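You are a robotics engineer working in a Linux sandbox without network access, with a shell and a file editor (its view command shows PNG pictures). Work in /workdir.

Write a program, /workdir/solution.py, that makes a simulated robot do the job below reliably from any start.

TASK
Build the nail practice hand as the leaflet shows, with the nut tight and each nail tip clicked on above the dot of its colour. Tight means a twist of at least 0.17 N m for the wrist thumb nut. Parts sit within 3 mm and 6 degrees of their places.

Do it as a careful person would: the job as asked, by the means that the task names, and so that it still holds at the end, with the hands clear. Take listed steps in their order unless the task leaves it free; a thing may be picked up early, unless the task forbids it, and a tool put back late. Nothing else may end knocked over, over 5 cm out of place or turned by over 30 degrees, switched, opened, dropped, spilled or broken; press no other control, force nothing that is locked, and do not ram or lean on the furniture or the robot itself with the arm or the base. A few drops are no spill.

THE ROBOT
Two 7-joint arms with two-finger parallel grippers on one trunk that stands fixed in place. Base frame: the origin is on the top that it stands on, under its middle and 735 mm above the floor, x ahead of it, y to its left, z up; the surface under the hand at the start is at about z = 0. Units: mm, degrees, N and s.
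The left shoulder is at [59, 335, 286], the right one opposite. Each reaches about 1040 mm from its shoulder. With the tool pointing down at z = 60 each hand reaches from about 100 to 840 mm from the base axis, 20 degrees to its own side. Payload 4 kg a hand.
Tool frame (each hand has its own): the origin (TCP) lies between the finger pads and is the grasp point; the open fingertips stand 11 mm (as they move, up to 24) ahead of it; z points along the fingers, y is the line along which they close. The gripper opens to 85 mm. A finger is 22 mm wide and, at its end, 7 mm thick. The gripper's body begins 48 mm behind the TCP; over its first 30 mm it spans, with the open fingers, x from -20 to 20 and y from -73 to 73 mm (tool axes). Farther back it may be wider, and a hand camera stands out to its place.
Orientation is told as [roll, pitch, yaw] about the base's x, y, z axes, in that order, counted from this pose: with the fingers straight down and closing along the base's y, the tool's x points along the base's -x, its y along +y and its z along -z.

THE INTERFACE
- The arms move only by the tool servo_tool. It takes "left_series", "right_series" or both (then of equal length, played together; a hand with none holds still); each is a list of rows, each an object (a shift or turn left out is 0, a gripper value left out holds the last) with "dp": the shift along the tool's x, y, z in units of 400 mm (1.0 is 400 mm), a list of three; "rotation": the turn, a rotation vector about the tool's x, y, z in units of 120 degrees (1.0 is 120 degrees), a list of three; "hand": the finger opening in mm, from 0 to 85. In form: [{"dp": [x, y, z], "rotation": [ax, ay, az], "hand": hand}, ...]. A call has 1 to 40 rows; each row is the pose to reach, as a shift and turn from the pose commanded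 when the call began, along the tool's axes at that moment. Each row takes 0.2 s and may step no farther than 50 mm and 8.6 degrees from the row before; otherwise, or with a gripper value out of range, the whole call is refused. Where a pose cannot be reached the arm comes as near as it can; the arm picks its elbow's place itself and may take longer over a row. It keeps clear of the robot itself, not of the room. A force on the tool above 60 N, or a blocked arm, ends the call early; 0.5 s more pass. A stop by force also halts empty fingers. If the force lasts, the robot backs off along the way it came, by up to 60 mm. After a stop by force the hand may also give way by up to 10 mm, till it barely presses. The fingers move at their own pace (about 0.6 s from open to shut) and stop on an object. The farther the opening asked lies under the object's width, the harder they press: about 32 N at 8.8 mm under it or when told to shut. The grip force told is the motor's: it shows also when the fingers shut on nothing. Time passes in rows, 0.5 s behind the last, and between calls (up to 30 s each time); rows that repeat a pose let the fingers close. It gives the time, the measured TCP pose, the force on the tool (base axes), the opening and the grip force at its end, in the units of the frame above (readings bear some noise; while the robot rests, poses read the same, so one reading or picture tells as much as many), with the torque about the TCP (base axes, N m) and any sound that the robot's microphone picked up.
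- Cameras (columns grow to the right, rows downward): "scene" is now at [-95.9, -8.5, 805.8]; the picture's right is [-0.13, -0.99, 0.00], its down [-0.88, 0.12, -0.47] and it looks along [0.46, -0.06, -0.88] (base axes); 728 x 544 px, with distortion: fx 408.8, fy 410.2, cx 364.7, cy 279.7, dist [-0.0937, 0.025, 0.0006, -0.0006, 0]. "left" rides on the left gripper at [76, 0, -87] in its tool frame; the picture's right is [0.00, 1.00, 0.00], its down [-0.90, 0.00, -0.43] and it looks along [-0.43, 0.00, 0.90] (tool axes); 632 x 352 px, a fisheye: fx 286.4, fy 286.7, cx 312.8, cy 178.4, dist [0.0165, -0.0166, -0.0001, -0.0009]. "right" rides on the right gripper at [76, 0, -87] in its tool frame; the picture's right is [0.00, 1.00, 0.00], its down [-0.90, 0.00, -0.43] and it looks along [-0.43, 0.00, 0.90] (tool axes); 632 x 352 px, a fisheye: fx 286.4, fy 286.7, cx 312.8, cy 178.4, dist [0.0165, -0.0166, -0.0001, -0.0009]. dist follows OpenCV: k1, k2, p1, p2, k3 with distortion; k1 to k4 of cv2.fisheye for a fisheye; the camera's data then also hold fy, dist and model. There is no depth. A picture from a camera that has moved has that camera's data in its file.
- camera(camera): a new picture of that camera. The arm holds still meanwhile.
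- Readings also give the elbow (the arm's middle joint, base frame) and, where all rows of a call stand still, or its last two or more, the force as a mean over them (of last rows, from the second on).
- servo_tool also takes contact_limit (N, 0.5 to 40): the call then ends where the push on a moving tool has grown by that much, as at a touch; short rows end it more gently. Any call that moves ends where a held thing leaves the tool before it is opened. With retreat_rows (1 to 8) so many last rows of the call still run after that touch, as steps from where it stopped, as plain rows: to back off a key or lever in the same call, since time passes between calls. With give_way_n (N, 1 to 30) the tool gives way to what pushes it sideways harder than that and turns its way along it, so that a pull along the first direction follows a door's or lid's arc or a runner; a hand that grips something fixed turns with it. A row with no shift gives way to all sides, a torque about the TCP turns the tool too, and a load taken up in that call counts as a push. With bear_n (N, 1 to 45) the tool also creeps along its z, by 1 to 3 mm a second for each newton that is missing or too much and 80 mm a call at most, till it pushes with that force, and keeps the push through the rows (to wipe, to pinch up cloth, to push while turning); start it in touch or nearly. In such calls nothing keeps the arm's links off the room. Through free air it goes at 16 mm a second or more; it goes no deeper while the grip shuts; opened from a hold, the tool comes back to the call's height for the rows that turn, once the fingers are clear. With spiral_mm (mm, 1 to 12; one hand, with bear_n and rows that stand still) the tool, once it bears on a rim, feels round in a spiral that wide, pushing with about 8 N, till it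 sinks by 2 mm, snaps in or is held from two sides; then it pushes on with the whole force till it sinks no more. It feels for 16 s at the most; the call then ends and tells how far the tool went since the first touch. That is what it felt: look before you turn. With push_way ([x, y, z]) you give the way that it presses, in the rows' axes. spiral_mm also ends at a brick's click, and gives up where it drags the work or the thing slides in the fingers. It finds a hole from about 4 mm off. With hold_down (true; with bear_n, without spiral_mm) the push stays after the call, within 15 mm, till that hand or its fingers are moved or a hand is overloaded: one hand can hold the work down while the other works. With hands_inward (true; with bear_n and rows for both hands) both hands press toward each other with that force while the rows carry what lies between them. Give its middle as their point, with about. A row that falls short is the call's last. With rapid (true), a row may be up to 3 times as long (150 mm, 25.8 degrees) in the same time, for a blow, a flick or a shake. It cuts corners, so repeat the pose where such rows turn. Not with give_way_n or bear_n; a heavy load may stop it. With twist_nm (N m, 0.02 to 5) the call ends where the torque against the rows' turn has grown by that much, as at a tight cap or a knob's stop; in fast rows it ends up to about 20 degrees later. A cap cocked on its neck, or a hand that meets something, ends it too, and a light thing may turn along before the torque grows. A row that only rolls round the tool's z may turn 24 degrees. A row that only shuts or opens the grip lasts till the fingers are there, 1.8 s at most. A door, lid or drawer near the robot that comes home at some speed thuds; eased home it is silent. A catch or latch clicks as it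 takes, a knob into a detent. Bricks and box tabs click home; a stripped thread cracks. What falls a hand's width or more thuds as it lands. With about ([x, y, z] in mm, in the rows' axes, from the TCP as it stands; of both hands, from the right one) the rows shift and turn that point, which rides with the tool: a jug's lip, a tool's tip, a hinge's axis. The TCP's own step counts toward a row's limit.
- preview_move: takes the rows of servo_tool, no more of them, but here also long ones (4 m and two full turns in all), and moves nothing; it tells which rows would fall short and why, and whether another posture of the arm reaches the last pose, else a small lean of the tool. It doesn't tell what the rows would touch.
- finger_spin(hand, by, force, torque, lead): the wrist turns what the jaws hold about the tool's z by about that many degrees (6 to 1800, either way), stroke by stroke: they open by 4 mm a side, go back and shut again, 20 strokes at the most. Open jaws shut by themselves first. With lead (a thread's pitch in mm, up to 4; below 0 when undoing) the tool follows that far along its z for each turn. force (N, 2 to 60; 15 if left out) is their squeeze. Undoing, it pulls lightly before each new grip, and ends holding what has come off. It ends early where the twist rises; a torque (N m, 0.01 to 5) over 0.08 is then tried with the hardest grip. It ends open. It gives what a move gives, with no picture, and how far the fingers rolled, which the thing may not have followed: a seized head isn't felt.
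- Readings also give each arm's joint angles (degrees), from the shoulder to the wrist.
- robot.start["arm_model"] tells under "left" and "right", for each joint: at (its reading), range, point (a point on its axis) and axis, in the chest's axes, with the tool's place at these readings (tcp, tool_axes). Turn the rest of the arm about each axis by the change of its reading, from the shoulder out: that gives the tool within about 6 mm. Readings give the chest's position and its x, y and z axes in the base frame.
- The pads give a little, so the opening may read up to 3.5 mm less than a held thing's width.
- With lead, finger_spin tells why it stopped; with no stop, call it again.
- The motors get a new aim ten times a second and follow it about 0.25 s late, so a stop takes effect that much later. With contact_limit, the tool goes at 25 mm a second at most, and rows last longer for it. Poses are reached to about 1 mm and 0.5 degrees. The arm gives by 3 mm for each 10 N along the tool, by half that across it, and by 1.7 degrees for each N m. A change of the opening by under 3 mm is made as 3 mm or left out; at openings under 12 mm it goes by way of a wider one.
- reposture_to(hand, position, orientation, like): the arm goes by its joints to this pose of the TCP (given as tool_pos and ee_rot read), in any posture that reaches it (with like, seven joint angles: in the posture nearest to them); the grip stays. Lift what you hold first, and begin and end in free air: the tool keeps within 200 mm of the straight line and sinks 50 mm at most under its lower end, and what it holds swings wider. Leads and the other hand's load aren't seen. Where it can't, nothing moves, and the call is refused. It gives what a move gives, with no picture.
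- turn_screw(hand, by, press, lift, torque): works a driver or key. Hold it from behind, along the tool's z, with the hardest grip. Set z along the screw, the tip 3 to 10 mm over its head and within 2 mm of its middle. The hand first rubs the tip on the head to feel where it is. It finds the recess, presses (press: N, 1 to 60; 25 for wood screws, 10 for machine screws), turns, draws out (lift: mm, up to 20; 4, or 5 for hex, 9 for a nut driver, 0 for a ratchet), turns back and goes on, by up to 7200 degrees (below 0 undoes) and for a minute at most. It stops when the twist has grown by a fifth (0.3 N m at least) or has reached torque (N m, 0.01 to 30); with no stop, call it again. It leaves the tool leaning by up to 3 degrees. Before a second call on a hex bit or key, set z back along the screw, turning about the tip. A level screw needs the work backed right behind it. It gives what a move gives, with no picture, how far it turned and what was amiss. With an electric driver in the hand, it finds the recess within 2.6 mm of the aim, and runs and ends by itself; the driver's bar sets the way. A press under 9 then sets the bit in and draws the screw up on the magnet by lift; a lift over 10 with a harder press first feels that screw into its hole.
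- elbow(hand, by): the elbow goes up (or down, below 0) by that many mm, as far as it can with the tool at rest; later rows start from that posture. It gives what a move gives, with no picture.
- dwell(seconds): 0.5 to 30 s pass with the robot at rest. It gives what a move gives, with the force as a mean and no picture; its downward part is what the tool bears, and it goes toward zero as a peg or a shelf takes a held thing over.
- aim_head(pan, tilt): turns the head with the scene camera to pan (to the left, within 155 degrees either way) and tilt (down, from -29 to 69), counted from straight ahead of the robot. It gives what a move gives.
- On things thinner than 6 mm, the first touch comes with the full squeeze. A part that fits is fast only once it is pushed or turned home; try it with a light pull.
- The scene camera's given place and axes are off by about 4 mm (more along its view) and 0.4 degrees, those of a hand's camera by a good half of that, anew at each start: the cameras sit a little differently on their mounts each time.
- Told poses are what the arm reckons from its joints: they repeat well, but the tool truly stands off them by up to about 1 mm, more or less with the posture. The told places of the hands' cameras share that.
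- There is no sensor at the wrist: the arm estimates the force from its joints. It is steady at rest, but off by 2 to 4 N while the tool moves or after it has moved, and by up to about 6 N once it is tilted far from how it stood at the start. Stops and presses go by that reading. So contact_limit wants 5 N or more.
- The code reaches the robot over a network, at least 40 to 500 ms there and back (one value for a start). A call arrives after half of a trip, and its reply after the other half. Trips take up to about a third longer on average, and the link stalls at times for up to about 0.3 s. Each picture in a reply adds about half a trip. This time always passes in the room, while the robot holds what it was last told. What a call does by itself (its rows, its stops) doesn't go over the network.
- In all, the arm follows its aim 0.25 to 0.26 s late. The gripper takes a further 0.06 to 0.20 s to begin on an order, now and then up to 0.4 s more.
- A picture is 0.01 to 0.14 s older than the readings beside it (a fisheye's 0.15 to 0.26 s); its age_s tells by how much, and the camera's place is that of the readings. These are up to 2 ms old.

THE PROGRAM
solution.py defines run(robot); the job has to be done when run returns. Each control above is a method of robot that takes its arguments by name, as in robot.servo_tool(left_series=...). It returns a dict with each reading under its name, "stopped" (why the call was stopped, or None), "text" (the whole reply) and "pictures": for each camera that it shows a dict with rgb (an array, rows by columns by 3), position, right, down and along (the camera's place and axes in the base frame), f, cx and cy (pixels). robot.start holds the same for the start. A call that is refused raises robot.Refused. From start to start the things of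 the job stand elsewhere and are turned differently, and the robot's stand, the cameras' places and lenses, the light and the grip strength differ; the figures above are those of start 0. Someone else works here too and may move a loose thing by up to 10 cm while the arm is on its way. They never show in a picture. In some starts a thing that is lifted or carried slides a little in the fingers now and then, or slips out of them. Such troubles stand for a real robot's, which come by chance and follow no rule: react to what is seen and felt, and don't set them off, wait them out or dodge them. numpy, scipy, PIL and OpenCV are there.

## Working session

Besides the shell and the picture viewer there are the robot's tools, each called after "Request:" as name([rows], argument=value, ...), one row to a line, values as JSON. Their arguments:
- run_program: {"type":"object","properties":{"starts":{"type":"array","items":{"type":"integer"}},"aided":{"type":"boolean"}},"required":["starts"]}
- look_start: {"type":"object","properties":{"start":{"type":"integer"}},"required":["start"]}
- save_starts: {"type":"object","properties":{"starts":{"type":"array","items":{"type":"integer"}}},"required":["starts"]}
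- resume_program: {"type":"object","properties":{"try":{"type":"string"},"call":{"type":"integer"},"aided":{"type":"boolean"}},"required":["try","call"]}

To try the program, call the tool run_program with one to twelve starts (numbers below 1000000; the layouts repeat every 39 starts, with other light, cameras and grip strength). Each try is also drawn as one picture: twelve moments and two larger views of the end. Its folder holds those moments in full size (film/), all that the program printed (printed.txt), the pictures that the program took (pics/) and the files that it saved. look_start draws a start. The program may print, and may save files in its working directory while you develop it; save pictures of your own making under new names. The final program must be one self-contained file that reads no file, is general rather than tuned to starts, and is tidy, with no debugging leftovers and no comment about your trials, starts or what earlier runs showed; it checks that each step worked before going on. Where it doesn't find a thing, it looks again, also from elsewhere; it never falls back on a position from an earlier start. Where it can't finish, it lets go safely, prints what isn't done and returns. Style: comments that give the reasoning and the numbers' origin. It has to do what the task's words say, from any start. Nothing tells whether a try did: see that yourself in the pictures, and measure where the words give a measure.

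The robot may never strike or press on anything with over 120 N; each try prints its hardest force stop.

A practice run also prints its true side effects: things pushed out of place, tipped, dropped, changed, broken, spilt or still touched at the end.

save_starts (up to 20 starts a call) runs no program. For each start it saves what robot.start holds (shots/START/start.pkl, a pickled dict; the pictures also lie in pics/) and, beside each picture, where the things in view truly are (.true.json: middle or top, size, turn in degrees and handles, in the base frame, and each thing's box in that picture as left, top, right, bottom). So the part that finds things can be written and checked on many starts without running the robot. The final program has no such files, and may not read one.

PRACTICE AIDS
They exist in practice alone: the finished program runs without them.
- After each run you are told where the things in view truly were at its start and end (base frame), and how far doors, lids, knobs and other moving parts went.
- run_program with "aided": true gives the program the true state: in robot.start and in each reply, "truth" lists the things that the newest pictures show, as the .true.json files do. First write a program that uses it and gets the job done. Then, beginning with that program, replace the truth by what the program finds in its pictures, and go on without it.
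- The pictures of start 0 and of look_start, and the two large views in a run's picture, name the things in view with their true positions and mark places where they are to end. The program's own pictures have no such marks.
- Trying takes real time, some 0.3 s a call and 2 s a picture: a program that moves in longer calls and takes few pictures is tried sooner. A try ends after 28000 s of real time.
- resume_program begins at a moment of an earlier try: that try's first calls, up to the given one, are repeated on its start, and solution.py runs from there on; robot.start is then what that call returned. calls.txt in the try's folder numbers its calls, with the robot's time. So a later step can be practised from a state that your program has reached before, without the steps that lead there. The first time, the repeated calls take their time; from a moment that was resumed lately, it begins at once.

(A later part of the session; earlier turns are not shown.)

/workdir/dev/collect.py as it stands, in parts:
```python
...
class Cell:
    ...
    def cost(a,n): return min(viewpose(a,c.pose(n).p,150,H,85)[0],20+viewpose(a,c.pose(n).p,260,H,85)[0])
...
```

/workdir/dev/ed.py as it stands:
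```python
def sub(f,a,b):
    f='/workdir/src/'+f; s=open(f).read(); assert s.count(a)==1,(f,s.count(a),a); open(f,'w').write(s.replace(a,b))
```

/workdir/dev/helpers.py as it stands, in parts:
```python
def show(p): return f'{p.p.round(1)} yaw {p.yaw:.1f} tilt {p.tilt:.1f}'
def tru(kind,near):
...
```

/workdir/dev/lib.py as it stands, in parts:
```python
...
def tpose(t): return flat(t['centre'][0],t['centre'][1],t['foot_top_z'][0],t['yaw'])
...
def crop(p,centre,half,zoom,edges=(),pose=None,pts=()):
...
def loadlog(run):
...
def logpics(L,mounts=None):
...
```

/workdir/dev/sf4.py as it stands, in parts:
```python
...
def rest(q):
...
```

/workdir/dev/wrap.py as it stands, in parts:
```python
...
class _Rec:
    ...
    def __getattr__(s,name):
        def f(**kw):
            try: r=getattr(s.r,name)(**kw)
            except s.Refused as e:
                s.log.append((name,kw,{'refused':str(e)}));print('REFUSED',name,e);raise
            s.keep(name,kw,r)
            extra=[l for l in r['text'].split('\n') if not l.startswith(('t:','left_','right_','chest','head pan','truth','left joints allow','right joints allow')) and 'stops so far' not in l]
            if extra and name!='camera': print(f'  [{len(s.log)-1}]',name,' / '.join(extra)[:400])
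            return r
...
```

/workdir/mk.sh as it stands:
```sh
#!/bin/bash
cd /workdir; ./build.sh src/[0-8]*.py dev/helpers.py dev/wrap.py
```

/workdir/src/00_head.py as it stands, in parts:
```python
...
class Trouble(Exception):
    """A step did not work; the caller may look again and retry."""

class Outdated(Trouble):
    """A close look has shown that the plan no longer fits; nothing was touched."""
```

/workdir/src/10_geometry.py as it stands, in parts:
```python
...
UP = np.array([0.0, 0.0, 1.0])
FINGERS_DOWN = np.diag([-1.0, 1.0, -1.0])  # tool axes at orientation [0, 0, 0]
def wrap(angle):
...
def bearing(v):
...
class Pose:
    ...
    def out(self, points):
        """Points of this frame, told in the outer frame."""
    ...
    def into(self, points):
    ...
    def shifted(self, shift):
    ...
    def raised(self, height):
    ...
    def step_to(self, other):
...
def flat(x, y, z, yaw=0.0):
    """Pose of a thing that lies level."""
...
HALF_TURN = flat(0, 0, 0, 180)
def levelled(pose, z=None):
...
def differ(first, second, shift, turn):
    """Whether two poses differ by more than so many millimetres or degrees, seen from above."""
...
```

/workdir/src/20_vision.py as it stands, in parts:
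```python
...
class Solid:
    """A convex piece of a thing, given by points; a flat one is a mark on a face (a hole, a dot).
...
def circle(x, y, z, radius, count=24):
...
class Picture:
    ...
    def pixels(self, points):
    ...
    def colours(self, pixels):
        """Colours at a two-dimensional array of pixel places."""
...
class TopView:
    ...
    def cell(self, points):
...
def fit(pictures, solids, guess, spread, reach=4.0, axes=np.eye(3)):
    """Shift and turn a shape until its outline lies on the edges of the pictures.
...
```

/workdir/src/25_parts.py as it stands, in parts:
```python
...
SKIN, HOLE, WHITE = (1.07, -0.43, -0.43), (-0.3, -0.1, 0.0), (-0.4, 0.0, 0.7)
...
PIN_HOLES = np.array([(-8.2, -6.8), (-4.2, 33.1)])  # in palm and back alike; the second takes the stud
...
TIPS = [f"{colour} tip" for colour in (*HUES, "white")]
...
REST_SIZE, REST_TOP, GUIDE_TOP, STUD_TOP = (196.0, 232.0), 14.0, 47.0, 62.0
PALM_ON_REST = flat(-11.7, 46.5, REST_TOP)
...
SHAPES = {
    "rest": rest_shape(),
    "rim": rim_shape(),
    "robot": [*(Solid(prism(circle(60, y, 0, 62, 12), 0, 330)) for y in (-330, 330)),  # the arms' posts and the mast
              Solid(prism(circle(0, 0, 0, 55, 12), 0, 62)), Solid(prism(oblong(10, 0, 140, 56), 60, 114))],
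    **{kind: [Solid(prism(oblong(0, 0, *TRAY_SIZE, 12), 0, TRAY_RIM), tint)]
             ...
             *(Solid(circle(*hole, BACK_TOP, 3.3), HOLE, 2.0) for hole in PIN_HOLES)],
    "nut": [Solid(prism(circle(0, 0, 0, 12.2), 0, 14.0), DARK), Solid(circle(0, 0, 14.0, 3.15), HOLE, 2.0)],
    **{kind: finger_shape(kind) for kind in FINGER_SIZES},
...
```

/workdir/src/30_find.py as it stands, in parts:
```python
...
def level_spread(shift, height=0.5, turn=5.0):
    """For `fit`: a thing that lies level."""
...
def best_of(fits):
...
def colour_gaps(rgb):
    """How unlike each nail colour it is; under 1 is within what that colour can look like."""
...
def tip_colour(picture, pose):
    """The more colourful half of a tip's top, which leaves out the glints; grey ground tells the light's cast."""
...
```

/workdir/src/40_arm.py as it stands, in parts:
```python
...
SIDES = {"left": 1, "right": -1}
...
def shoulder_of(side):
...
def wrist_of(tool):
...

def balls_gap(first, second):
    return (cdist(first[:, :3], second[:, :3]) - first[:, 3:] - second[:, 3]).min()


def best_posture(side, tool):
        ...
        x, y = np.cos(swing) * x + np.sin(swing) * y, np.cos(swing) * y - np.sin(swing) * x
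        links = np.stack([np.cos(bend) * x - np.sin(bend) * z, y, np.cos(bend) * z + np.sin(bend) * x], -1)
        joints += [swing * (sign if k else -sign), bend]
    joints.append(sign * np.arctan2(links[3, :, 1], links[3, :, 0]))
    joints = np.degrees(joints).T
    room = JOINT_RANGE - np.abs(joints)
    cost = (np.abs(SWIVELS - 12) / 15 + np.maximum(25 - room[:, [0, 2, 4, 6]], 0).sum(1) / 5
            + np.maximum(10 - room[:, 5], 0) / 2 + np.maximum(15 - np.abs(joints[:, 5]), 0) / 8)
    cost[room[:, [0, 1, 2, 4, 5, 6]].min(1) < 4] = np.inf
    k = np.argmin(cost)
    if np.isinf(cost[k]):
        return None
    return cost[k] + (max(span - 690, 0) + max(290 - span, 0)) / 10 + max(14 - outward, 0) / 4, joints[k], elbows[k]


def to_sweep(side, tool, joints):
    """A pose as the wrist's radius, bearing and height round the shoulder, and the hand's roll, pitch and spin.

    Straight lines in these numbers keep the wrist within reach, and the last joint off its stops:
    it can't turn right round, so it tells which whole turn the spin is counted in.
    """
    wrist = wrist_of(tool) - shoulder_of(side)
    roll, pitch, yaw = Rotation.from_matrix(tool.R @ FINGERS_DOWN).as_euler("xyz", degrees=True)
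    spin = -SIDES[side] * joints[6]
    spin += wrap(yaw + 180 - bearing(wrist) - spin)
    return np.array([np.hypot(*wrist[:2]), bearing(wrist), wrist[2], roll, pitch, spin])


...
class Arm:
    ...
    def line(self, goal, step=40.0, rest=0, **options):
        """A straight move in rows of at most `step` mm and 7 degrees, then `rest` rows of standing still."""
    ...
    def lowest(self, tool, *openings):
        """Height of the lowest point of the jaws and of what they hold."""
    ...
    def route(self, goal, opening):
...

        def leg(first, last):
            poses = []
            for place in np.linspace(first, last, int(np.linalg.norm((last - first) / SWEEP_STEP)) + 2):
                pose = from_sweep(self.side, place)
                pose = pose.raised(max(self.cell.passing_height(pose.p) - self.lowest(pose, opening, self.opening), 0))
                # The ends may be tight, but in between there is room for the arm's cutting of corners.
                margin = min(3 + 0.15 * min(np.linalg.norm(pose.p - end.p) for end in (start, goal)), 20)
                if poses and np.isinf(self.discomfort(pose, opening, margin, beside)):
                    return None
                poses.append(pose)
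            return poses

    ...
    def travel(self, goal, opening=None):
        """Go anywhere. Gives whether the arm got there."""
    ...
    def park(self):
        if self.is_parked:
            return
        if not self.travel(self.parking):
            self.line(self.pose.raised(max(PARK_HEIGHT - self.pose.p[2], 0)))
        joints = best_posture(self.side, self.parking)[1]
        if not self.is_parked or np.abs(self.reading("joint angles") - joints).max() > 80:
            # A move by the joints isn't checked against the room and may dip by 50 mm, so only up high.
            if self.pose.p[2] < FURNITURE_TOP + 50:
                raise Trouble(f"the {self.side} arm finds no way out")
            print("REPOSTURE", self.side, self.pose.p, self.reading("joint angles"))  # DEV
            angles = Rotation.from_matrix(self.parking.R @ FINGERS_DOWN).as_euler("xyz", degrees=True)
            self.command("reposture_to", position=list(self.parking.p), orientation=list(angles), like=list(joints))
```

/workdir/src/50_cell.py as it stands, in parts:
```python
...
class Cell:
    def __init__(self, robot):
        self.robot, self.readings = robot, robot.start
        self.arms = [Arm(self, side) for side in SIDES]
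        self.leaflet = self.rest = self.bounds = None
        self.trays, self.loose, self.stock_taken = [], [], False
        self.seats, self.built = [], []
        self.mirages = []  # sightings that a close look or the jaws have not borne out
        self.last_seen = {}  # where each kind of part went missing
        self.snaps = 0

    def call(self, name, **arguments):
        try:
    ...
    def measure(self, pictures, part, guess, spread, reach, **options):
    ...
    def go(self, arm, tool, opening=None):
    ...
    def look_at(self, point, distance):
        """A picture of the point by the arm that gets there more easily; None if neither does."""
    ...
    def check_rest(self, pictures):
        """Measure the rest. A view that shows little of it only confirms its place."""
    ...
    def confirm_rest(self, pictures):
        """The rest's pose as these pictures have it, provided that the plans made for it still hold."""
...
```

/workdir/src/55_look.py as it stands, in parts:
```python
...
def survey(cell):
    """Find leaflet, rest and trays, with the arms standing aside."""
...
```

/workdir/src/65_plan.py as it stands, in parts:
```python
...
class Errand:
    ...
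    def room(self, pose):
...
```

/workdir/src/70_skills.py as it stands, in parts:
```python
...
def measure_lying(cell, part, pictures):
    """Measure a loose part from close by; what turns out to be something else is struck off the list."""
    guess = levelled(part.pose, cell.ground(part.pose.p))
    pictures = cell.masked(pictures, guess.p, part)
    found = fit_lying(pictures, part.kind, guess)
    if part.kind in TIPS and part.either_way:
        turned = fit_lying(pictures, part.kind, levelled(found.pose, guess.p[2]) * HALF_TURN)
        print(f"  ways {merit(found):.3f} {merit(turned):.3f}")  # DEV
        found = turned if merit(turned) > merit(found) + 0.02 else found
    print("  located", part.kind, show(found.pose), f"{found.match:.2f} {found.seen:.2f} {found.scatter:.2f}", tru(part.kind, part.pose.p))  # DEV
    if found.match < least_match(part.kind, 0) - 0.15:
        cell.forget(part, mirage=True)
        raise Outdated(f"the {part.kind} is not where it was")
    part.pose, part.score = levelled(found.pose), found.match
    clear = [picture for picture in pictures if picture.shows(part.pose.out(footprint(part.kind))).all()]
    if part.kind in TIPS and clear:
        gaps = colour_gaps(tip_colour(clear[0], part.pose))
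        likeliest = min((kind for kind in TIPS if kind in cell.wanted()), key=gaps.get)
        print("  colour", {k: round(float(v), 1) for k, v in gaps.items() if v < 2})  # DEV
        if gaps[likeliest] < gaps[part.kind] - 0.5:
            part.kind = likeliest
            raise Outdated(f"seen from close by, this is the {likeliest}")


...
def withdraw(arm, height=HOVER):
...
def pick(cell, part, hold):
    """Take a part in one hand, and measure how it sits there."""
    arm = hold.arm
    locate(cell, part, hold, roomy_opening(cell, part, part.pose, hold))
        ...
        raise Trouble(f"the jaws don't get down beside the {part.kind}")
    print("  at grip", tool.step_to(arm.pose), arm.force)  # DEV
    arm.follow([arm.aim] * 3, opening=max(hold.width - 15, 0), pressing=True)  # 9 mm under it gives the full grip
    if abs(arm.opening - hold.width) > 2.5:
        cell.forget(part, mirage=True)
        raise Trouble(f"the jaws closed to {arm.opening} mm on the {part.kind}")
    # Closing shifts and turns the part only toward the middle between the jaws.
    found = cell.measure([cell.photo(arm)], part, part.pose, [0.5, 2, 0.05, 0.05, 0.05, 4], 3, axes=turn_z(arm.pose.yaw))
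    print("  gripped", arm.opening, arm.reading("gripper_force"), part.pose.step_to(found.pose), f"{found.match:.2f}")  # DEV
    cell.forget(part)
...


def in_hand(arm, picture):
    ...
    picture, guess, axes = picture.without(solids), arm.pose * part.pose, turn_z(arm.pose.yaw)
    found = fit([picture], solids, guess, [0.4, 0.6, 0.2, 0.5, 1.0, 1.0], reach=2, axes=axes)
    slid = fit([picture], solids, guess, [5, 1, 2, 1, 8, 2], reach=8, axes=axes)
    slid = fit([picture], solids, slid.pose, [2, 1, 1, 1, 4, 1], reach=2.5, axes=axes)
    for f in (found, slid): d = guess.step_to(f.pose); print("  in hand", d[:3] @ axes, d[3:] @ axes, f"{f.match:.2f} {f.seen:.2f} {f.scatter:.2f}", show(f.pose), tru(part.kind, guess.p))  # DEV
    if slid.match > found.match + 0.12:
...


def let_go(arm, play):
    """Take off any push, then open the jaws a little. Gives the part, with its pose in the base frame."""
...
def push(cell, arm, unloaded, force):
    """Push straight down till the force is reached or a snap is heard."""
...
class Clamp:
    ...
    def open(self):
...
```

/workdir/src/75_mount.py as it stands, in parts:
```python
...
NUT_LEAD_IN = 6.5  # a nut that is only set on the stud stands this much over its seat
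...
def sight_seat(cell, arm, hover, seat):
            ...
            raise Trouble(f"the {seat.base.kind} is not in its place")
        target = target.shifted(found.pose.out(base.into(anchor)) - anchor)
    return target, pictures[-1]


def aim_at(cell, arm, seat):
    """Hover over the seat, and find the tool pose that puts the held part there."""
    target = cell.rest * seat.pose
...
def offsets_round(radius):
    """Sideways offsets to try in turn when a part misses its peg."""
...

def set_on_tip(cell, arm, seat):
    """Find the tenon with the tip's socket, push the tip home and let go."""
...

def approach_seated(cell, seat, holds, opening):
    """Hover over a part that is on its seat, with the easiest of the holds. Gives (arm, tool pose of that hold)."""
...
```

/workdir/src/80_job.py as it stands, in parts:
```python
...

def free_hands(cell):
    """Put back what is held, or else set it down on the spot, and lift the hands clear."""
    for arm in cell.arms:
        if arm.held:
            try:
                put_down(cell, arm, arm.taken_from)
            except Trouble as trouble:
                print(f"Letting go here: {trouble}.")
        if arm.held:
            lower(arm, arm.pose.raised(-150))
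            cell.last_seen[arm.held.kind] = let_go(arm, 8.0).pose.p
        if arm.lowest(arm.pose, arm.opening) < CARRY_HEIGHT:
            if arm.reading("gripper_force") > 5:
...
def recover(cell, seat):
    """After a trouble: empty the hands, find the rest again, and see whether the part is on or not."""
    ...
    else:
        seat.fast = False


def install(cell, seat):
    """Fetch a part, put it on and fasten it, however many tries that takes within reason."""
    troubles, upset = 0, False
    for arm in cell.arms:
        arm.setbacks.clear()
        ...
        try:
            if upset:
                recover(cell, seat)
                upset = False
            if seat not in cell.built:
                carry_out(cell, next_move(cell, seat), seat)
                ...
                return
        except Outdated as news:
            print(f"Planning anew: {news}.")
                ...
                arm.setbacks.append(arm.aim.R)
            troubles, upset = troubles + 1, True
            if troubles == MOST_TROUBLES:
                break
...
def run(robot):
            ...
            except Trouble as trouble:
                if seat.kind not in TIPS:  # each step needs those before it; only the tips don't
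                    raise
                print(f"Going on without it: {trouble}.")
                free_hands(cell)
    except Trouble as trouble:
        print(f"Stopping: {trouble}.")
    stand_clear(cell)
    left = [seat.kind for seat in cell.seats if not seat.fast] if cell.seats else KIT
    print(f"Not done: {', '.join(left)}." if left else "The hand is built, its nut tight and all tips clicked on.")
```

```bash
cd /workdir && for f in runs/020*/printed.txt; do echo -n "$(basename $(dirname $f)) "; awk '/^== nut/{p=1} /^== red/{p=0} p&&/^  down/{printf "%s ", $2} p&&/^-- /{printf "%s ", $2}' $f; echo; done; awk '/^== nut/{p=1} /^== red/{p=0} p' runs/020_start6/printed.txt | grep -v -E 'stock|elbow|->' | cut -c1-190 | head -40
```

```text
020_start0 carry mount -1.3 
020_start1 mount mount 3.2 2.9 3.3 -1.8 
020_start14 carry mount 4.0 3.2 3.4 -1.3 
020_start16 mount -0.6 
020_start17 carry mount -1.0 
020_start2 carry mount -0.6 
020_start25 carry mount -1.2 
020_start3 mount -1.1 
020_start4 carry mount 3.0 -1.2 
020_start5 mount -0.9 
020_start6 carry mount mount mount 2.9 -0.4 
020_start8 mount -1.4 
== nut 328
-- carry nut [('left', [-21.0, 50.0])] [355.1 -79.7   4. ] yaw 60.2 tilt 0.0 328
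  located nut [981.   74.2   4.1] yaw 2.2 tilt 0.0 0.93 1.00 0.35 T[981, 74] z4 yaw -134 tilt 0
  at grip [-0.1 -1.  -0.2 -0.  -0.3  0.2] [-0.9  1.5  0.6]
  gripped 24.7 34.4 [-0.3 -0.8 -0.   0.  -0.  -0.3] 0.60
  in hand [ 0.1  0.  -0. ] [ 0.   0.1 -0.1] 0.62 0.80 0.50 [355.3 -79.1  43. ] yaw 59.9 tilt 0.1 T[355, -79] z43 yaw -76 tilt 0
  in hand [-0.2  0.1 -1.3] [-0.1 -0.3 -0.2] 0.63 0.79 0.47 [355.6 -79.   41.6] yaw 59.8 tilt 0.3 T[355, -79] z43 yaw -76 tilt 0
-- mount nut [('left', [150.0, 0.0])] None 354
  located nut [355.3 -79.8   4.1] yaw 72.3 tilt 0.0 0.81 1.00 0.45 T[355, -80] z4 yaw -76 tilt 0
Planning anew: the nut lies otherwise than planned for.
-- mount nut [('left', [162.0, 0.0])] None 364
  located nut [355.4 -79.8   4.3] yaw 80.6 tilt 0.0 0.85 1.00 0.40 T[355, -80] z4 yaw -76 tilt 0
Planning anew: the nut lies otherwise than planned for.
-- mount nut [('left', [171.0, 0.0])] None 370
  located nut [355.4 -79.8   3.7] yaw 85.0 tilt 0.0 0.83 1.00 0.40 T[355, -80] z4 yaw -76 tilt 0
  at grip [ 0.2 -0.2 -0.5  0.2  0.1 -0.2] [0.2 1.9 0.6]
  gripped 24.7 35.1 [ 0.1  0.2 -0.   0.   0.   0.9] 0.84
  rest [542.2  30.9  -0.5] yaw -171.4 tilt 0.0 0.73 0.42 T[542, 34] z0 yaw -171 tilt 0
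  base back [-0.5  2.3  0.1  0.   0.   0.4] 0.60 0.55 T[560, -11] z38 yaw -171 tilt 0 [560.2 -11.   37.6] yaw -171.0 tilt 0.0
  in hand [-0.3 -0.6 -0.1] [ 0.  -0.3  0. ] 0.85 0.70 0.42 [569.4 -42.   69.9] yaw -171.0 tilt 0.3 T[570, -43] z70 yaw 27 tilt 0
  in hand [ 0.2 -0.6 -0.8] [-0.1 -0.2  0.1] 0.86 0.70 0.41 [569.4 -41.5  69.1] yaw -171.0 tilt 0.2 T[570, -43] z70 yaw 27 tilt 0
  down 2.9 [ 0.2  0.2 10.4 -0.1  0.2 -0.2] [-2.5  3.   5.6] [-0.1 -0.  -0. ]
  rest [542.2  31.4  -0.6] yaw -171.4 tilt 0.0 0.72 0.42 T[542, 34] z0 yaw -171 tilt 0
  base back [-0.4  2.   0.2  0.   0.   0.1] 0.59 0.54 T[560, -11] z38 yaw -171 tilt 0 [560.3 -10.9  37.6] yaw -171.3 tilt 0.0
  in hand [-0.5  0.  -0.1] [-0.1 -0.5  0. ] 0.81 0.70 0.44 [569.3 -42.8  70.3] yaw -171.5 tilt 0.5 T[570, -43] z70 yaw 28 tilt 0
  in hand [ 0.4  0.1 -1.7] [-0.1  0.3  0.2] 0.85 0.70 0.42 [569.1 -42.   68.7] yaw -171.3 tilt 0.4 T[570, -43] z70 yaw 28 tilt 0
  down -0.4 [ 0.2  0.4  7.1 -0.  -0.  -0.1] [0.  0.3 3.9] [-0.3  0.1 -0.1]
  rest [542.   34.3  -0.2] yaw -171.4 tilt 0.0 0.64 0.52 T[542, 34] z0 yaw -171 tilt 0
  sits nut [-0.  -0.1  6.  -0.   0.   0.3] 0.92 1.00 T[570, -43] z56 yaw 28 tilt 0 wanted [569.6 -42.1  49.8] yaw -171.4 tilt 0.0
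  rest [541.8  34.8  -0.5] yaw -171.4 tilt 0.0 0.76 0.50 T[542, 34] z0 yaw -171 tilt 0
  sits nut [ 0.1 -0.6  6.4  0.  -0.   0.8] 0.88 1.00 T[570, -43] z56 yaw 28 tilt 0 wanted [569.4 -41.5  49.5] yaw -171.4 tilt 0.0
  [409] finger_spin fingers rolled: 850.0 / strokes: 6
  spin [569.1 -42.7  81.5] [-1.3  2.1 -1.1] [569.5 -42.1  82.5]
  [410] finger_spin fingers rolled: 910.0 / strokes: 6
  spin [570.  -42.2  79.2] [-1.7  1.2 -1.1] [569.5 -42.1  82.5]
  [411] finger_spin fingers rolled: 399.0 / strokes: 6 / stopped: the twist at the wrist rose to the torque asked for
  spin [570.9 -41.5  78.8] [-1.   1.9 -0.7] [569.5 -42.1  82.5]
  rest [542.1  34.9  -0.8] yaw -171.2 tilt 0.0 0.86 0.63 T[542, 34] z0 yaw -171 tilt 0
  sits nut [-0.  -1.  -0.2 -0.  -0.  -0.1] 0.76 1.00 T[571, -42] z50 yaw 26 tilt 0 wanted [570.  -41.3  49.2] yaw -171.2 tilt 0.0
```

```bash
cd /workdir && cat > dev/_z.py <<'E'
from lib import *
import re
np.set_printoptions(precision=1,suppress=True,linewidth=200)
ims=[]
for run in ['020_start6','020_start1','020_start14']:
    txt=open(f'/workdir/runs/{run}/printed.txt').read()
    mounts={m[0]:np.array([float(v) for v in m[1].split()])[:6] for m in re.findall(r'mount (left|right) \d \[(.*?)\]',txt)}
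    L=loadlog(run);i0=int(re.findall(r'-- mount nut.* (\d+)\n',txt)[-1])
    ps=[q for q in logpics(L,mounts) if q[0]>i0 and 23<q[4][q[1]+'_opening']<26][1:3]
    row=[]
    for i,cam,p,tr,read in ps:
        row.append(p.rgb.astype(np.uint8))
    T={t['name']:t for t in tr};rest=levelled(tpose(T['practice hand rest']),0);stud=(rest*PALM_ON_REST).out((*PIN_HOLES[1],48))
    row.append(np.vstack([crop(q[2],stud-(0,0,6),18,176,pts=[circle(*stud,3,16)]) for q in ps]))
    ims.append(np.hstack(row));del L
cv2.imwrite('/workdir/tmp/a.png',np.vstack(ims)[...,::-1])
E
cd dev && OMP_NUM_THREADS=1 python3 _z.py
```

```text
Traceback (most recent call last):
  File "/workdir/dev/_z.py", line 9, in <module>
    ps=[q for q in logpics(L,mounts) if q[0]>i0 and 23<q[4][q[1]+'_opening']<26][1:3]
                                                       ~~~~^^^^^^^^^^^^^^^^^
KeyError: 'scene_opening'
```

View /workdir/tmp/a.png

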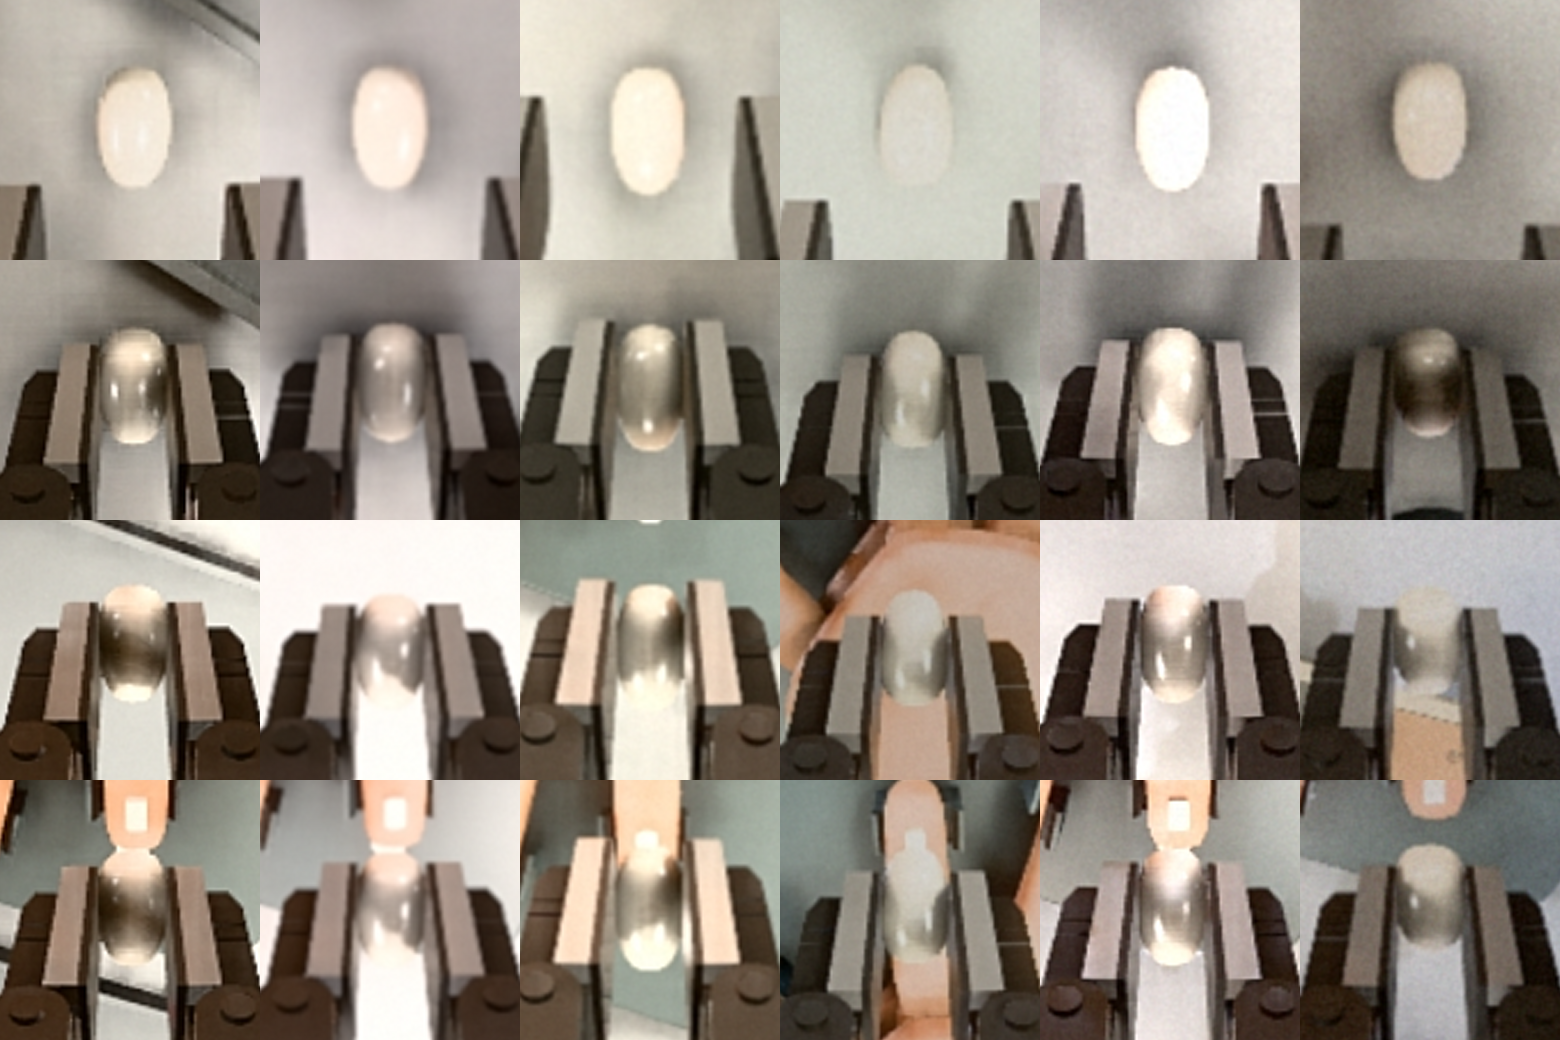

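```bash
cd /workdir/dev && sed -i "s/if q\[0\]>i0 and 23/if q[0]>i0 and q[1]!='scene' and 23/" _z.py && OMP_NUM_THREADS=1 python3 _z.py
```

```text
(no output)
```

View /workdir/tmp/a.png

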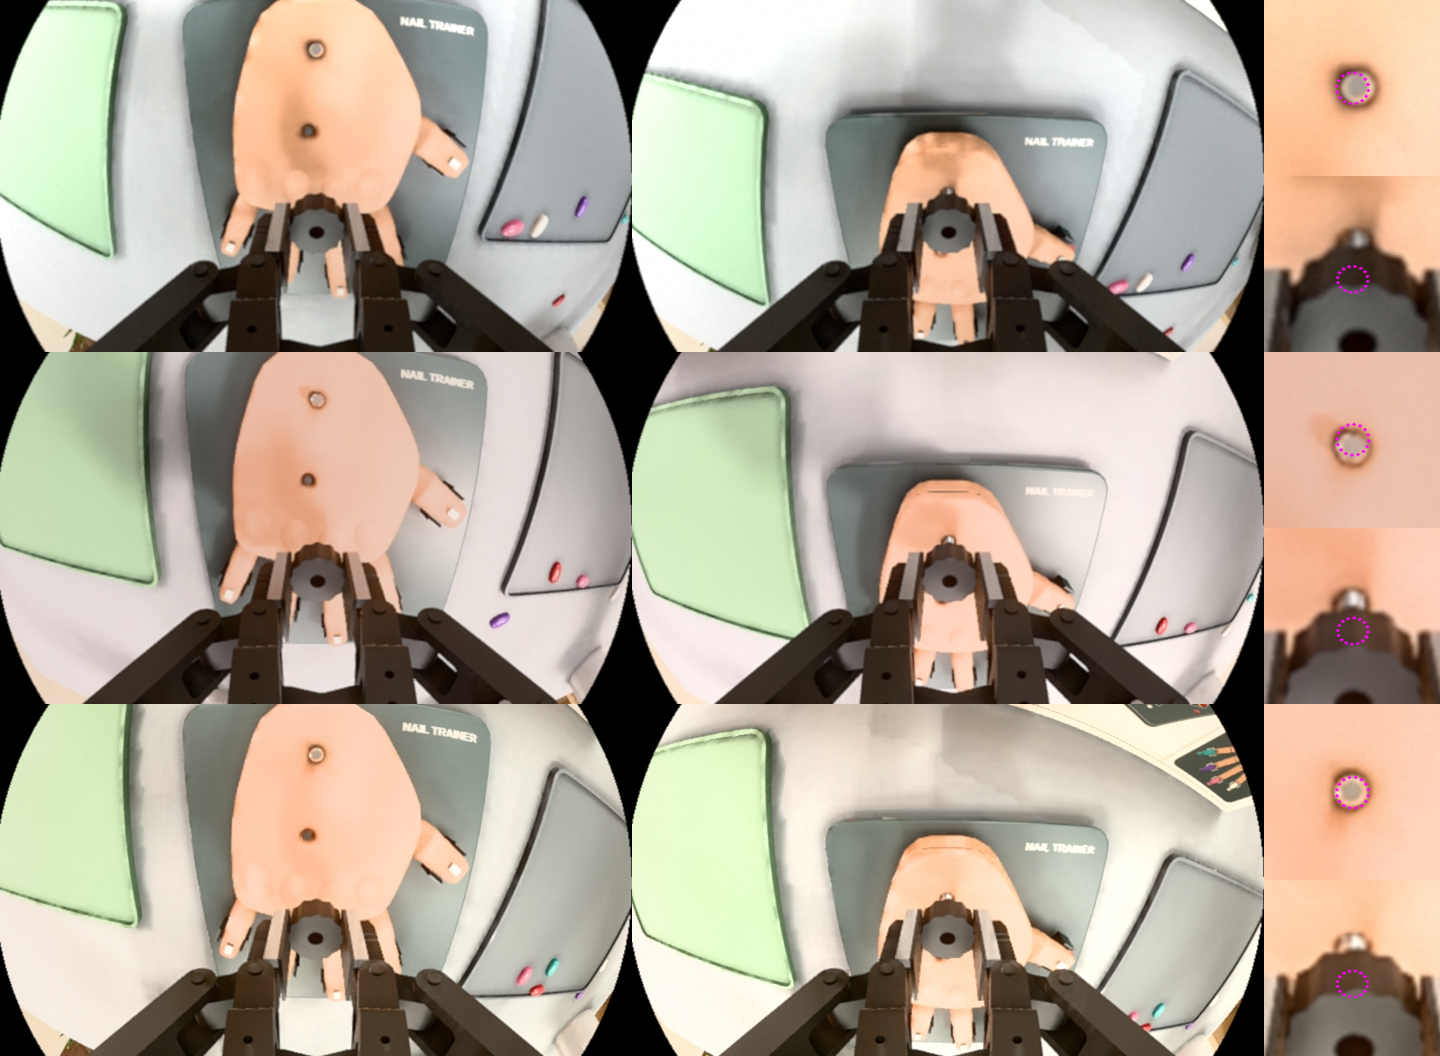

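```bash
cd /workdir && cp -r src tmp/src_bak_0500 && cat > dev/_a.py <<'E'
from ed import sub
# ---- posture continuity
sub('40_arm.py','''    cost[room[:, [0, 1, 2, 4, 5, 6]].min(1) < 4] = np.inf
''','''    cost[room[:, [0, 1, 2, 4, 5, 6]].min(1) < 4] = np.inf
    cost[np.abs(sign * joints[:, 6] + spin_of(side, tool)) > 180] = np.inf  # wound up by more than half a turn
''')
sub('40_arm.py','''def balls_gap(''','''def spin_of(side, tool):
    """How far the hand's camera is turned from pointing away from the shoulder; mostly the last joint's doing."""
    return wrap(tool.yaw + 180 - bearing(wrist_of(tool) - shoulder_of(side)))


def balls_gap(''')
sub('40_arm.py','''    roll, pitch, yaw = Rotation.from_matrix(tool.R @ FINGERS_DOWN).as_euler("xyz", degrees=True)
    spin = -SIDES[side] * joints[6]
    spin += wrap(yaw + 180 - bearing(wrist) - spin)
''','''    roll, pitch, yaw = Rotation.from_matrix(tool.R @ FINGERS_DOWN).as_euler("xyz", degrees=True)
    spin = -SIDES[side] * joints[6]
    spin += wrap(yaw + 180 - bearing(wrist) - spin)
''')
sub('40_arm.py','''        def leg(first, last):
            poses = []
''','''        def leg(first, last):
            if abs(last[5]) > max(abs(first[5]), 180):
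                return None
            poses = []
''')
sub('40_arm.py','''        if not self.travel(self.parking):
            self.line''','''        if not any(self.travel(self.parking) for _ in range(2)):
            self.line''')
sub('40_arm.py','''.max() > 80:''','''.max() > 120:''')

# ---- stud
sub('25_parts.py','''    "nut": [Solid(prism''','''    "stud": [Solid(np.vstack([circle(0, 0, 0, 3.5), circle(0, 0, 12.0, 2.6)]), HOLE)],  # where it stands out of the back
    "nut": [Solid(prism''')
sub('75_mount.py','''        target = target.shifted(found.pose.out(base.into(anchor)) - anchor)
''','''        target = target.shifted(found.pose.out(base.into(anchor)) - anchor)
    if seat.kind == "nut":  # it has the least play of all
        stud = fit(pictures, SHAPES["stud"], target, level_spread(1.5, 0.05, 0.05), reach=2.5)
        print("  stud", target.step_to(stud.pose)[:2], f"{stud.match:.2f} {stud.seen:.2f}")  # DEV
        target = stud.pose if stud.match > 0.5 else target
''')

# ---- nut yaw
sub('70_skills.py','''    part.pose, part.score = levelled(found.pose), found.match
''','''    part.pose = flat(*found.pose.p, guess.yaw if part.kind == "nut" else found.pose.yaw)  # the nut is round
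    part.score = found.match
''')

# ---- tips: ground by touch, in-hand fit
sub('70_skills.py','''    print("  at grip", tool.step_to(arm.pose), arm.force)  # DEV
''','''    print("  at grip", tool.step_to(arm.pose), arm.force)  # DEV
    if part.kind in TIPS:  # pictures tell its height to a millimetre only, a touch on the ground to a third of that
        arm.line(tool.raised(-3.5), step=2.0, rest=1, pressing=True)
        rise = (arm.lowest(arm.pose, arm.opening) - part.pose.p[2]) * UP
        print("  ground", rise[2].round(1), arm.force, round(part.pose.p[2], 1))  # DEV
        part.pose = part.pose.shifted(rise)
        arm.line(tool.shifted(rise), rest=2, pressing=True)
''')
sub('70_skills.py','''    found = fit([picture], solids, guess, [0.4, 0.6, 0.2, 0.5, 1.0, 1.0], reach=2, axes=axes)
    slid = fit([picture], solids, guess, [5, 1, 2, 1, 8, 2], reach=8, axes=axes)
    slid = fit([picture], solids, slid.pose, [2, 1, 1, 1, 4, 1], reach=2.5, axes=axes)
''','''    # A tip shifts by a millimetre or so as it is lifted, and is too small for a picture to tell its height and pitch.
    creep, swing = (2.0, 0.1) if part.kind in TIPS else (0.4, 1.0)
    found = fit([picture], solids, guess, [creep, 0.6, 0.2 * swing, 0.5, swing, 1], reach=2, axes=axes)
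    slid = fit([picture], solids, guess, [5, 1, 2 * swing, 1, 8 * swing, 2], reach=8, axes=axes)
    slid = fit([picture], solids, slid.pose, [2, 1, swing, 1, 4 * swing, 1], reach=2.5, axes=axes)
''')

s=open('/workdir/src/75_mount.py').read()
a=s.index('def set_on_tip');b=s.index('def approach_seated')
s=s[:a]+'''def find_tenon(cell, arm, tool, along):
    """Touch the finger here and there till the held tip sinks over the tenon. Gives whether it has.

    Sunk it stands about 0.5 mm over `tool`, and on the tenon's top 1.7 mm more. Differences of height are felt
    much better than heights are seen, so the first touch misses on purpose.
    """
    snaps, heights = cell.snaps, []
    for offset in [3.5 * along, *offsets_round(1.2), 3.5 * along]:
        arm.line(tool.shifted(offset).raised(6), rest=2)
        free = arm.force  # DEV
        arm.line(tool.shifted(offset).raised(min(np.median(heights) - 3.3, -1) if heights else 0), step=2.0, rest=2, pressing=True)
        touched = arm.pose
        heights.append(touched.p[2] - tool.p[2])
        print("  touch", tool.shifted(offset).step_to(arm.pose), arm.force - free, cell.snaps - snaps)  # DEV
        if cell.snaps > snaps or heights[-1] < min(np.median(heights[:-1] or heights) - 0.9, 2.2):
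            return True
        arm.line(touched.raised(6 - heights[-1]), rest=1)
        if cell.snaps > snaps:  # it clicked at the last moment, and would take the whole hand along
            arm.line(touched, rest=1, pressing=True)
            return True
    return False


def set_on_tip(cell, arm, seat):
    """Find the tenon with the tip's socket, push the tip home and let go."""
    snaps, tool = cell.snaps, aim_at(cell, arm, seat)
    unloaded = arm.force
    if not find_tenon(cell, arm, tool, (cell.rest * seat.pose).R[:, 1]):
        arm.held.pose, arm.taken_from = arm.held.pose * HALF_TURN, arm.taken_from * HALF_TURN
        arm.held.either_way = False
        raise Trouble(f"the {seat.kind} finds no tenon, and may be the wrong way round")
    if cell.snaps == snaps:
        push(cell, arm, unloaded, 20.0)  # with more it would slide up between the pads
    let_go(arm, 7.0)
    withdraw(arm)
    seat.fast = cell.snaps > snaps


def bears_tip(picture, kind, pose):
    """A bare finger's end has much the outline of a nail tip, so the colour has to tell."""
    top = tip_colour(picture, pose)
    if kind != "white tip":
        return colour_gaps(top)[kind] < 1.25
    skin = np.median(picture.colours(picture.pixels(pose.out(circle(0, 22, 2, 2.5, 8)))[None])[0], 0)
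    top, skin = ((colour - colour.mean()) / colour.max() for colour in (top, skin))
    return np.linalg.norm(top - skin) > 0.5 * np.linalg.norm(skin)


def sits(cell, seat, pictures):
    """The part's true pose if it is seen at its seat, else None."""
    pose = cell.confirm_rest(pictures) * seat.pose
    heights = (0, NUT_LEAD_IN) if seat.kind == "nut" else (0, 5) if seat.kind == "back" else (0,)
    found = best_of(cell.measure(pictures, seat, pose.raised(height), level_spread(2, 1.5, 3), reach=3) for height in heights)
    print("  sits", seat.kind, pose.step_to(found.pose), f"{found.match:.2f} {found.seen:.2f}", tru(seat.kind, found.pose.p), "wanted", show(pose), seat.kind in TIPS and bears_tip(pictures[-1], seat.kind, found.pose))  # DEV
    if found.match < 0.42 or differ(found.pose, pose, 3, 6):
        return None
    return found.pose if seat.kind not in TIPS or bears_tip(pictures[-1], seat.kind, found.pose) else None


'''+s[b:]
open('/workdir/src/75_mount.py','w').write(s)

# ---- upset state
sub('50_cell.py','''        self.snaps = 0
''','''        self.snaps = 0
        self.upset = False  # something has gone wrong, so things may not be where they were
''')
sub('00_head.py','''class Outdated(Trouble):''','''class Lost(Trouble):
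    """The rest is not to be found any more, so no move near the table is safe."""


class Outdated(Trouble):''')
sub('80_job.py','''    free_hands(cell)
    survey(cell)
    picture = cell.look_at(cell.rest.p + REST_TOP * UP, 230)
    if picture:
        cell.check_rest([picture])
    if seat in cell.built:''','''    free_hands(cell)
    for attempts_left in (2, 1, 0):
        try:
            survey(cell)
            picture = cell.look_at(cell.rest.p + REST_TOP * UP, 230)
            if picture:
                cell.check_rest([picture])
            break
        except Trouble as trouble:
            if not attempts_left:
                raise Lost(trouble) from None
    if seat in cell.built:''')
sub('80_job.py','''    else:
        seat.fast = False


def install''','''    else:
        seat.fast = False
    cell.upset = False


def install''')
sub('80_job.py','''    troubles, upset = 0, False
''','''    troubles = 0
''')
sub('80_job.py','''            if upset:
                recover(cell, seat)
                upset = False
''','''            if cell.upset:
                recover(cell, seat)
''')
sub('80_job.py','''        except Outdated as news:''','''        except Lost:
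            raise
        except Outdated as news:''')
sub('80_job.py','''            troubles, upset = troubles + 1, True
''','''            troubles, cell.upset = troubles + 1, True
''')
sub('80_job.py','''                if seat.kind not in TIPS:  # each step needs those before it; only the tips don't
                    raise
                print(f"Going on without it: {trouble}.")
                free_hands(cell)
''','''                if seat.kind not in TIPS or isinstance(trouble, Lost):  # no later step needs a tip
                    raise
                print(f"Going on without it: {trouble}.")
''')
E
cd dev && python3 _a.py && cd .. && ./mk.sh && python3 dev/undef.py; sed -n 1,40p dev/t_route.py | cut -c1-200
```

```text
2388 solution.py
undefined set()
unused {'tpose'} set()
from lay import *
import sys
# kinematic stand-in for the robot: checks that plans and routes exist
class Kin:
    class Refused(Exception): pass
    def __init__(s,start): s.r={k:v for k,v in start.items() if k!='pictures'};s.r['text']='';s.r['stopped']=None;s.rows=0;s.calls=0;s.worst=99
    def servo_tool(s,**kw):
        s.calls+=1
        for arm in s.cell.arms:
            rows=kw.get(arm.side+'_series')
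            if not rows: continue
            base=arm.aim;prev=base;s.rows+=len(rows);assert len(rows)<=40
            for r in rows:
                p=base*Pose(np.array(r['dp'])*400,Rotation.from_rotvec(np.array(r['rotation'])*120,degrees=True).as_matrix())
                d=prev.step_to(p);assert np.linalg.norm(d[:3])<=50 and np.linalg.norm(d[3:])<=8.6,d;prev=p
            s.put(arm,p,rows[-1].get('hand'))
        return s.r
    def put(s,arm,p,hand=None):
        k=arm.side;s.r[k+'_tool_pos']=p.p;s.r[k+'_ee_rot']=Rotation.from_matrix(p.R@FINGERS_DOWN).as_euler('xyz',degrees=True)
        b=best_posture(k,p)
        if b: s.r[k+'_joint angles']=b[1];s.r[k+'_elbow']=b[2]
        if hand is not None: s.r[k+'_opening']=hand
    def elbow(s,**kw): return s.r
    def reposture_to(s,**kw): raise SystemExit('reposture')
def hs(h,pose):
    t=pose*h.tool;return f"{h.arm.side[0]}({heading_and_lean(t)[0]:.0f},{heading_and_lean(t)[1]:.0f},r{np.degrees(np.arcsin(t.R[2,1])):.0f})"
_connect=connect;STAT=[]
def connect(a,b,f):
    t=time.time();r=_connect(a,b,f);STAT.append((time.time()-t,len(r) if r else 0));return r
import lib;lib.connect=connect
for n in map(int,sys.argv[1:]):
    cell=layout(n);K=cell.robot=Kin(cell.robot.start);K.cell=cell;cell.readings=K.r;cell.photo=lambda arm:None;STAT.clear()
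    t0=time.time();print('==',n,len(cell.loose),flush=True);S=seats_for(['red tip','white tip','pink tip','purple tip','teal tip'])
    for arm in cell.arms: arm.line(arm.pose.raised(PARK_HEIGHT-arm.pose.p[2]))
    for arm in cell.arms: arm.park()
    for tray in cell.trays: cell.look_at(tray.pose.p,270)
    for seat in S:
        kind=seat.kind;c=[p for p in cell.loose if p.kind==kind]
        if not c: cell.built.append(seat);continue
        part=c[0];msg=[];t1=time.time();E=Errand(cell,part,seat.pose)
```

```bash
cd /workdir && cat > dev/_a.py <<'E'
from ed import sub
sub('40_arm.py','max(abs(first[5]), 180):','max(abs(first[5]), 185):')
sub('80_job.py','''        cell.built.append(seat)
    else:
        seat.fast = False
    cell.upset = False''','''        cell.built.append(seat)
    cell.upset = False''')
sub('80_job.py','''for seat in cell.seats if not seat.fast]''','''for seat in cell.seats if not (seat.fast and seat in cell.built)]''')
E
cd dev && python3 _a.py && sed -i 's/^            try: r=getattr(s.r,name)(\*\*kw)/            if len(s.log)>1150: raise SystemError("dev cap")\n            try: r=getattr(s.r,name)(**kw)/' wrap.py && cd .. && ./mk.sh && cd dev && export OMP_NUM_THREADS=1 OPENBLAS_NUM_THREADS=1 && (timeout 550 python3 t_route.py 0 2 3 6 13 15 17 18 > ../tmp/r1.txt 2>&1 & timeout 550 python3 t_route.py 23 24 25 1 4 5 7 8 9 10 11 12 14 16 19 20 21 22 > ../tmp/r2.txt 2>&1; wait); cat ../tmp/r1.txt ../tmp/r2.txt | grep -c '=='; cat ../tmp/r1.txt ../tmp/r2.txt | grep -i -E 'stuck|fail|no route|error|trouble|none' | head; head -20 ../tmp/r1.txt | cut -c1-200
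```

```text
2387 solution.py
26
   routes 74 via 12 fail 0 max s 0.3 rows 1356 total 19s
   routes 76 via 20 fail 0 max s 0.4 rows 1635 total 27s
   routes 70 via 13 fail 0 max s 0.5 rows 1448 total 17s
   routes 83 via 19 fail 0 max s 0.5 rows 1494 total 24s
   routes 71 via 15 fail 0 max s 0.4 rows 1516 total 19s
   routes 70 via 15 fail 0 max s 0.6 rows 1480 total 15s
   routes 74 via 15 fail 0 max s 0.6 rows 1361 total 25s
   routes 76 via 16 fail 0 max s 0.3 rows 1410 total 24s
   routes 81 via 19 fail 0 max s 0.6 rows 1681 total 24s
   routes 73 via 17 fail 0 max s 0.6 rows 1470 total 16s
== 0 13
   | palm | slide  r(-10,30,r0) [0, 0, 45] | take 7 l(-55,30,r0) turn 59 | 2s
   | back | slide  l(-11,58,r0) [-130, 52, -75] | take 5 r(112,0,r20) l(112,-20,r0) turn -30 | 8s
   | nut | carry  l(-17,20,r0) [-443, -104, -13] | take 0 l(0,0,r0) turn 4 | 5s
   | teal tip | 1view | carry  l(11,-30,r0) [84, 13, -11] | take 0 l(0,0,r0) turn -22 | 2s
   routes 74 via 12 fail 0 max s 0.3 rows 1356 total 19s
== 2 13
   | palm | slide  r(-180,-20,r0) [-13, 0, -15] | take 7 r(-105,-20,r0) turn -166 | 1s
   | back | 1view | slide  r(45,40,r0) [-117, 0, -90] | take 2 r(78,20,r0) l(78,-0,r20) turn -91 | 15s
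   | nut | carry  l(-71,20,r0) [-399, -62, 11] | take 0 l(0,0,r0) turn 89 | 7s
   | white tip | 1view | slide  r(58,0,r0) [0, 24, 0] | take 2 r(148,0,r0) turn -38 | 1s
   routes 76 via 20 fail 0 max s 0.4 rows 1635 total 27s
== 3 13
   | palm | slide  r(-13,20,r0) [0, 0, 30] | take 7 l(122,-30,r0) turn 152 | 2s
   | back | slide  r(47,50,r0) [-130, 39, -90] | take 2 r(77,20,r0) l(77,-0,r20) turn -88 | 10s
   | teal tip | 1view | slide  r(37,-30,r0) [0, 48, 0] | 1view | take 2 r(112,0,r0) turn -44 | 3s
   routes 70 via 13 fail 0 max s 0.5 rows 1448 total 17s
== 6 13
   | palm | slide  l(-25,30,r0) [0, 0, -30] | take 7 r(-130,-30,r0) turn 49 | 1s
   | long finger | slide  l(-87,0,r0) [0, 12, 0] | take 0 l(3,0,r0) turn -78 | 4s
```

```bash
cd /workdir && cat tmp/r1.txt tmp/r2.txt | grep routes | grep -v -c 'fail 0'; cat tmp/r1.txt tmp/r2.txt | grep -i -E 'stuck|error|trouble|none' | head
```

```text
0
```

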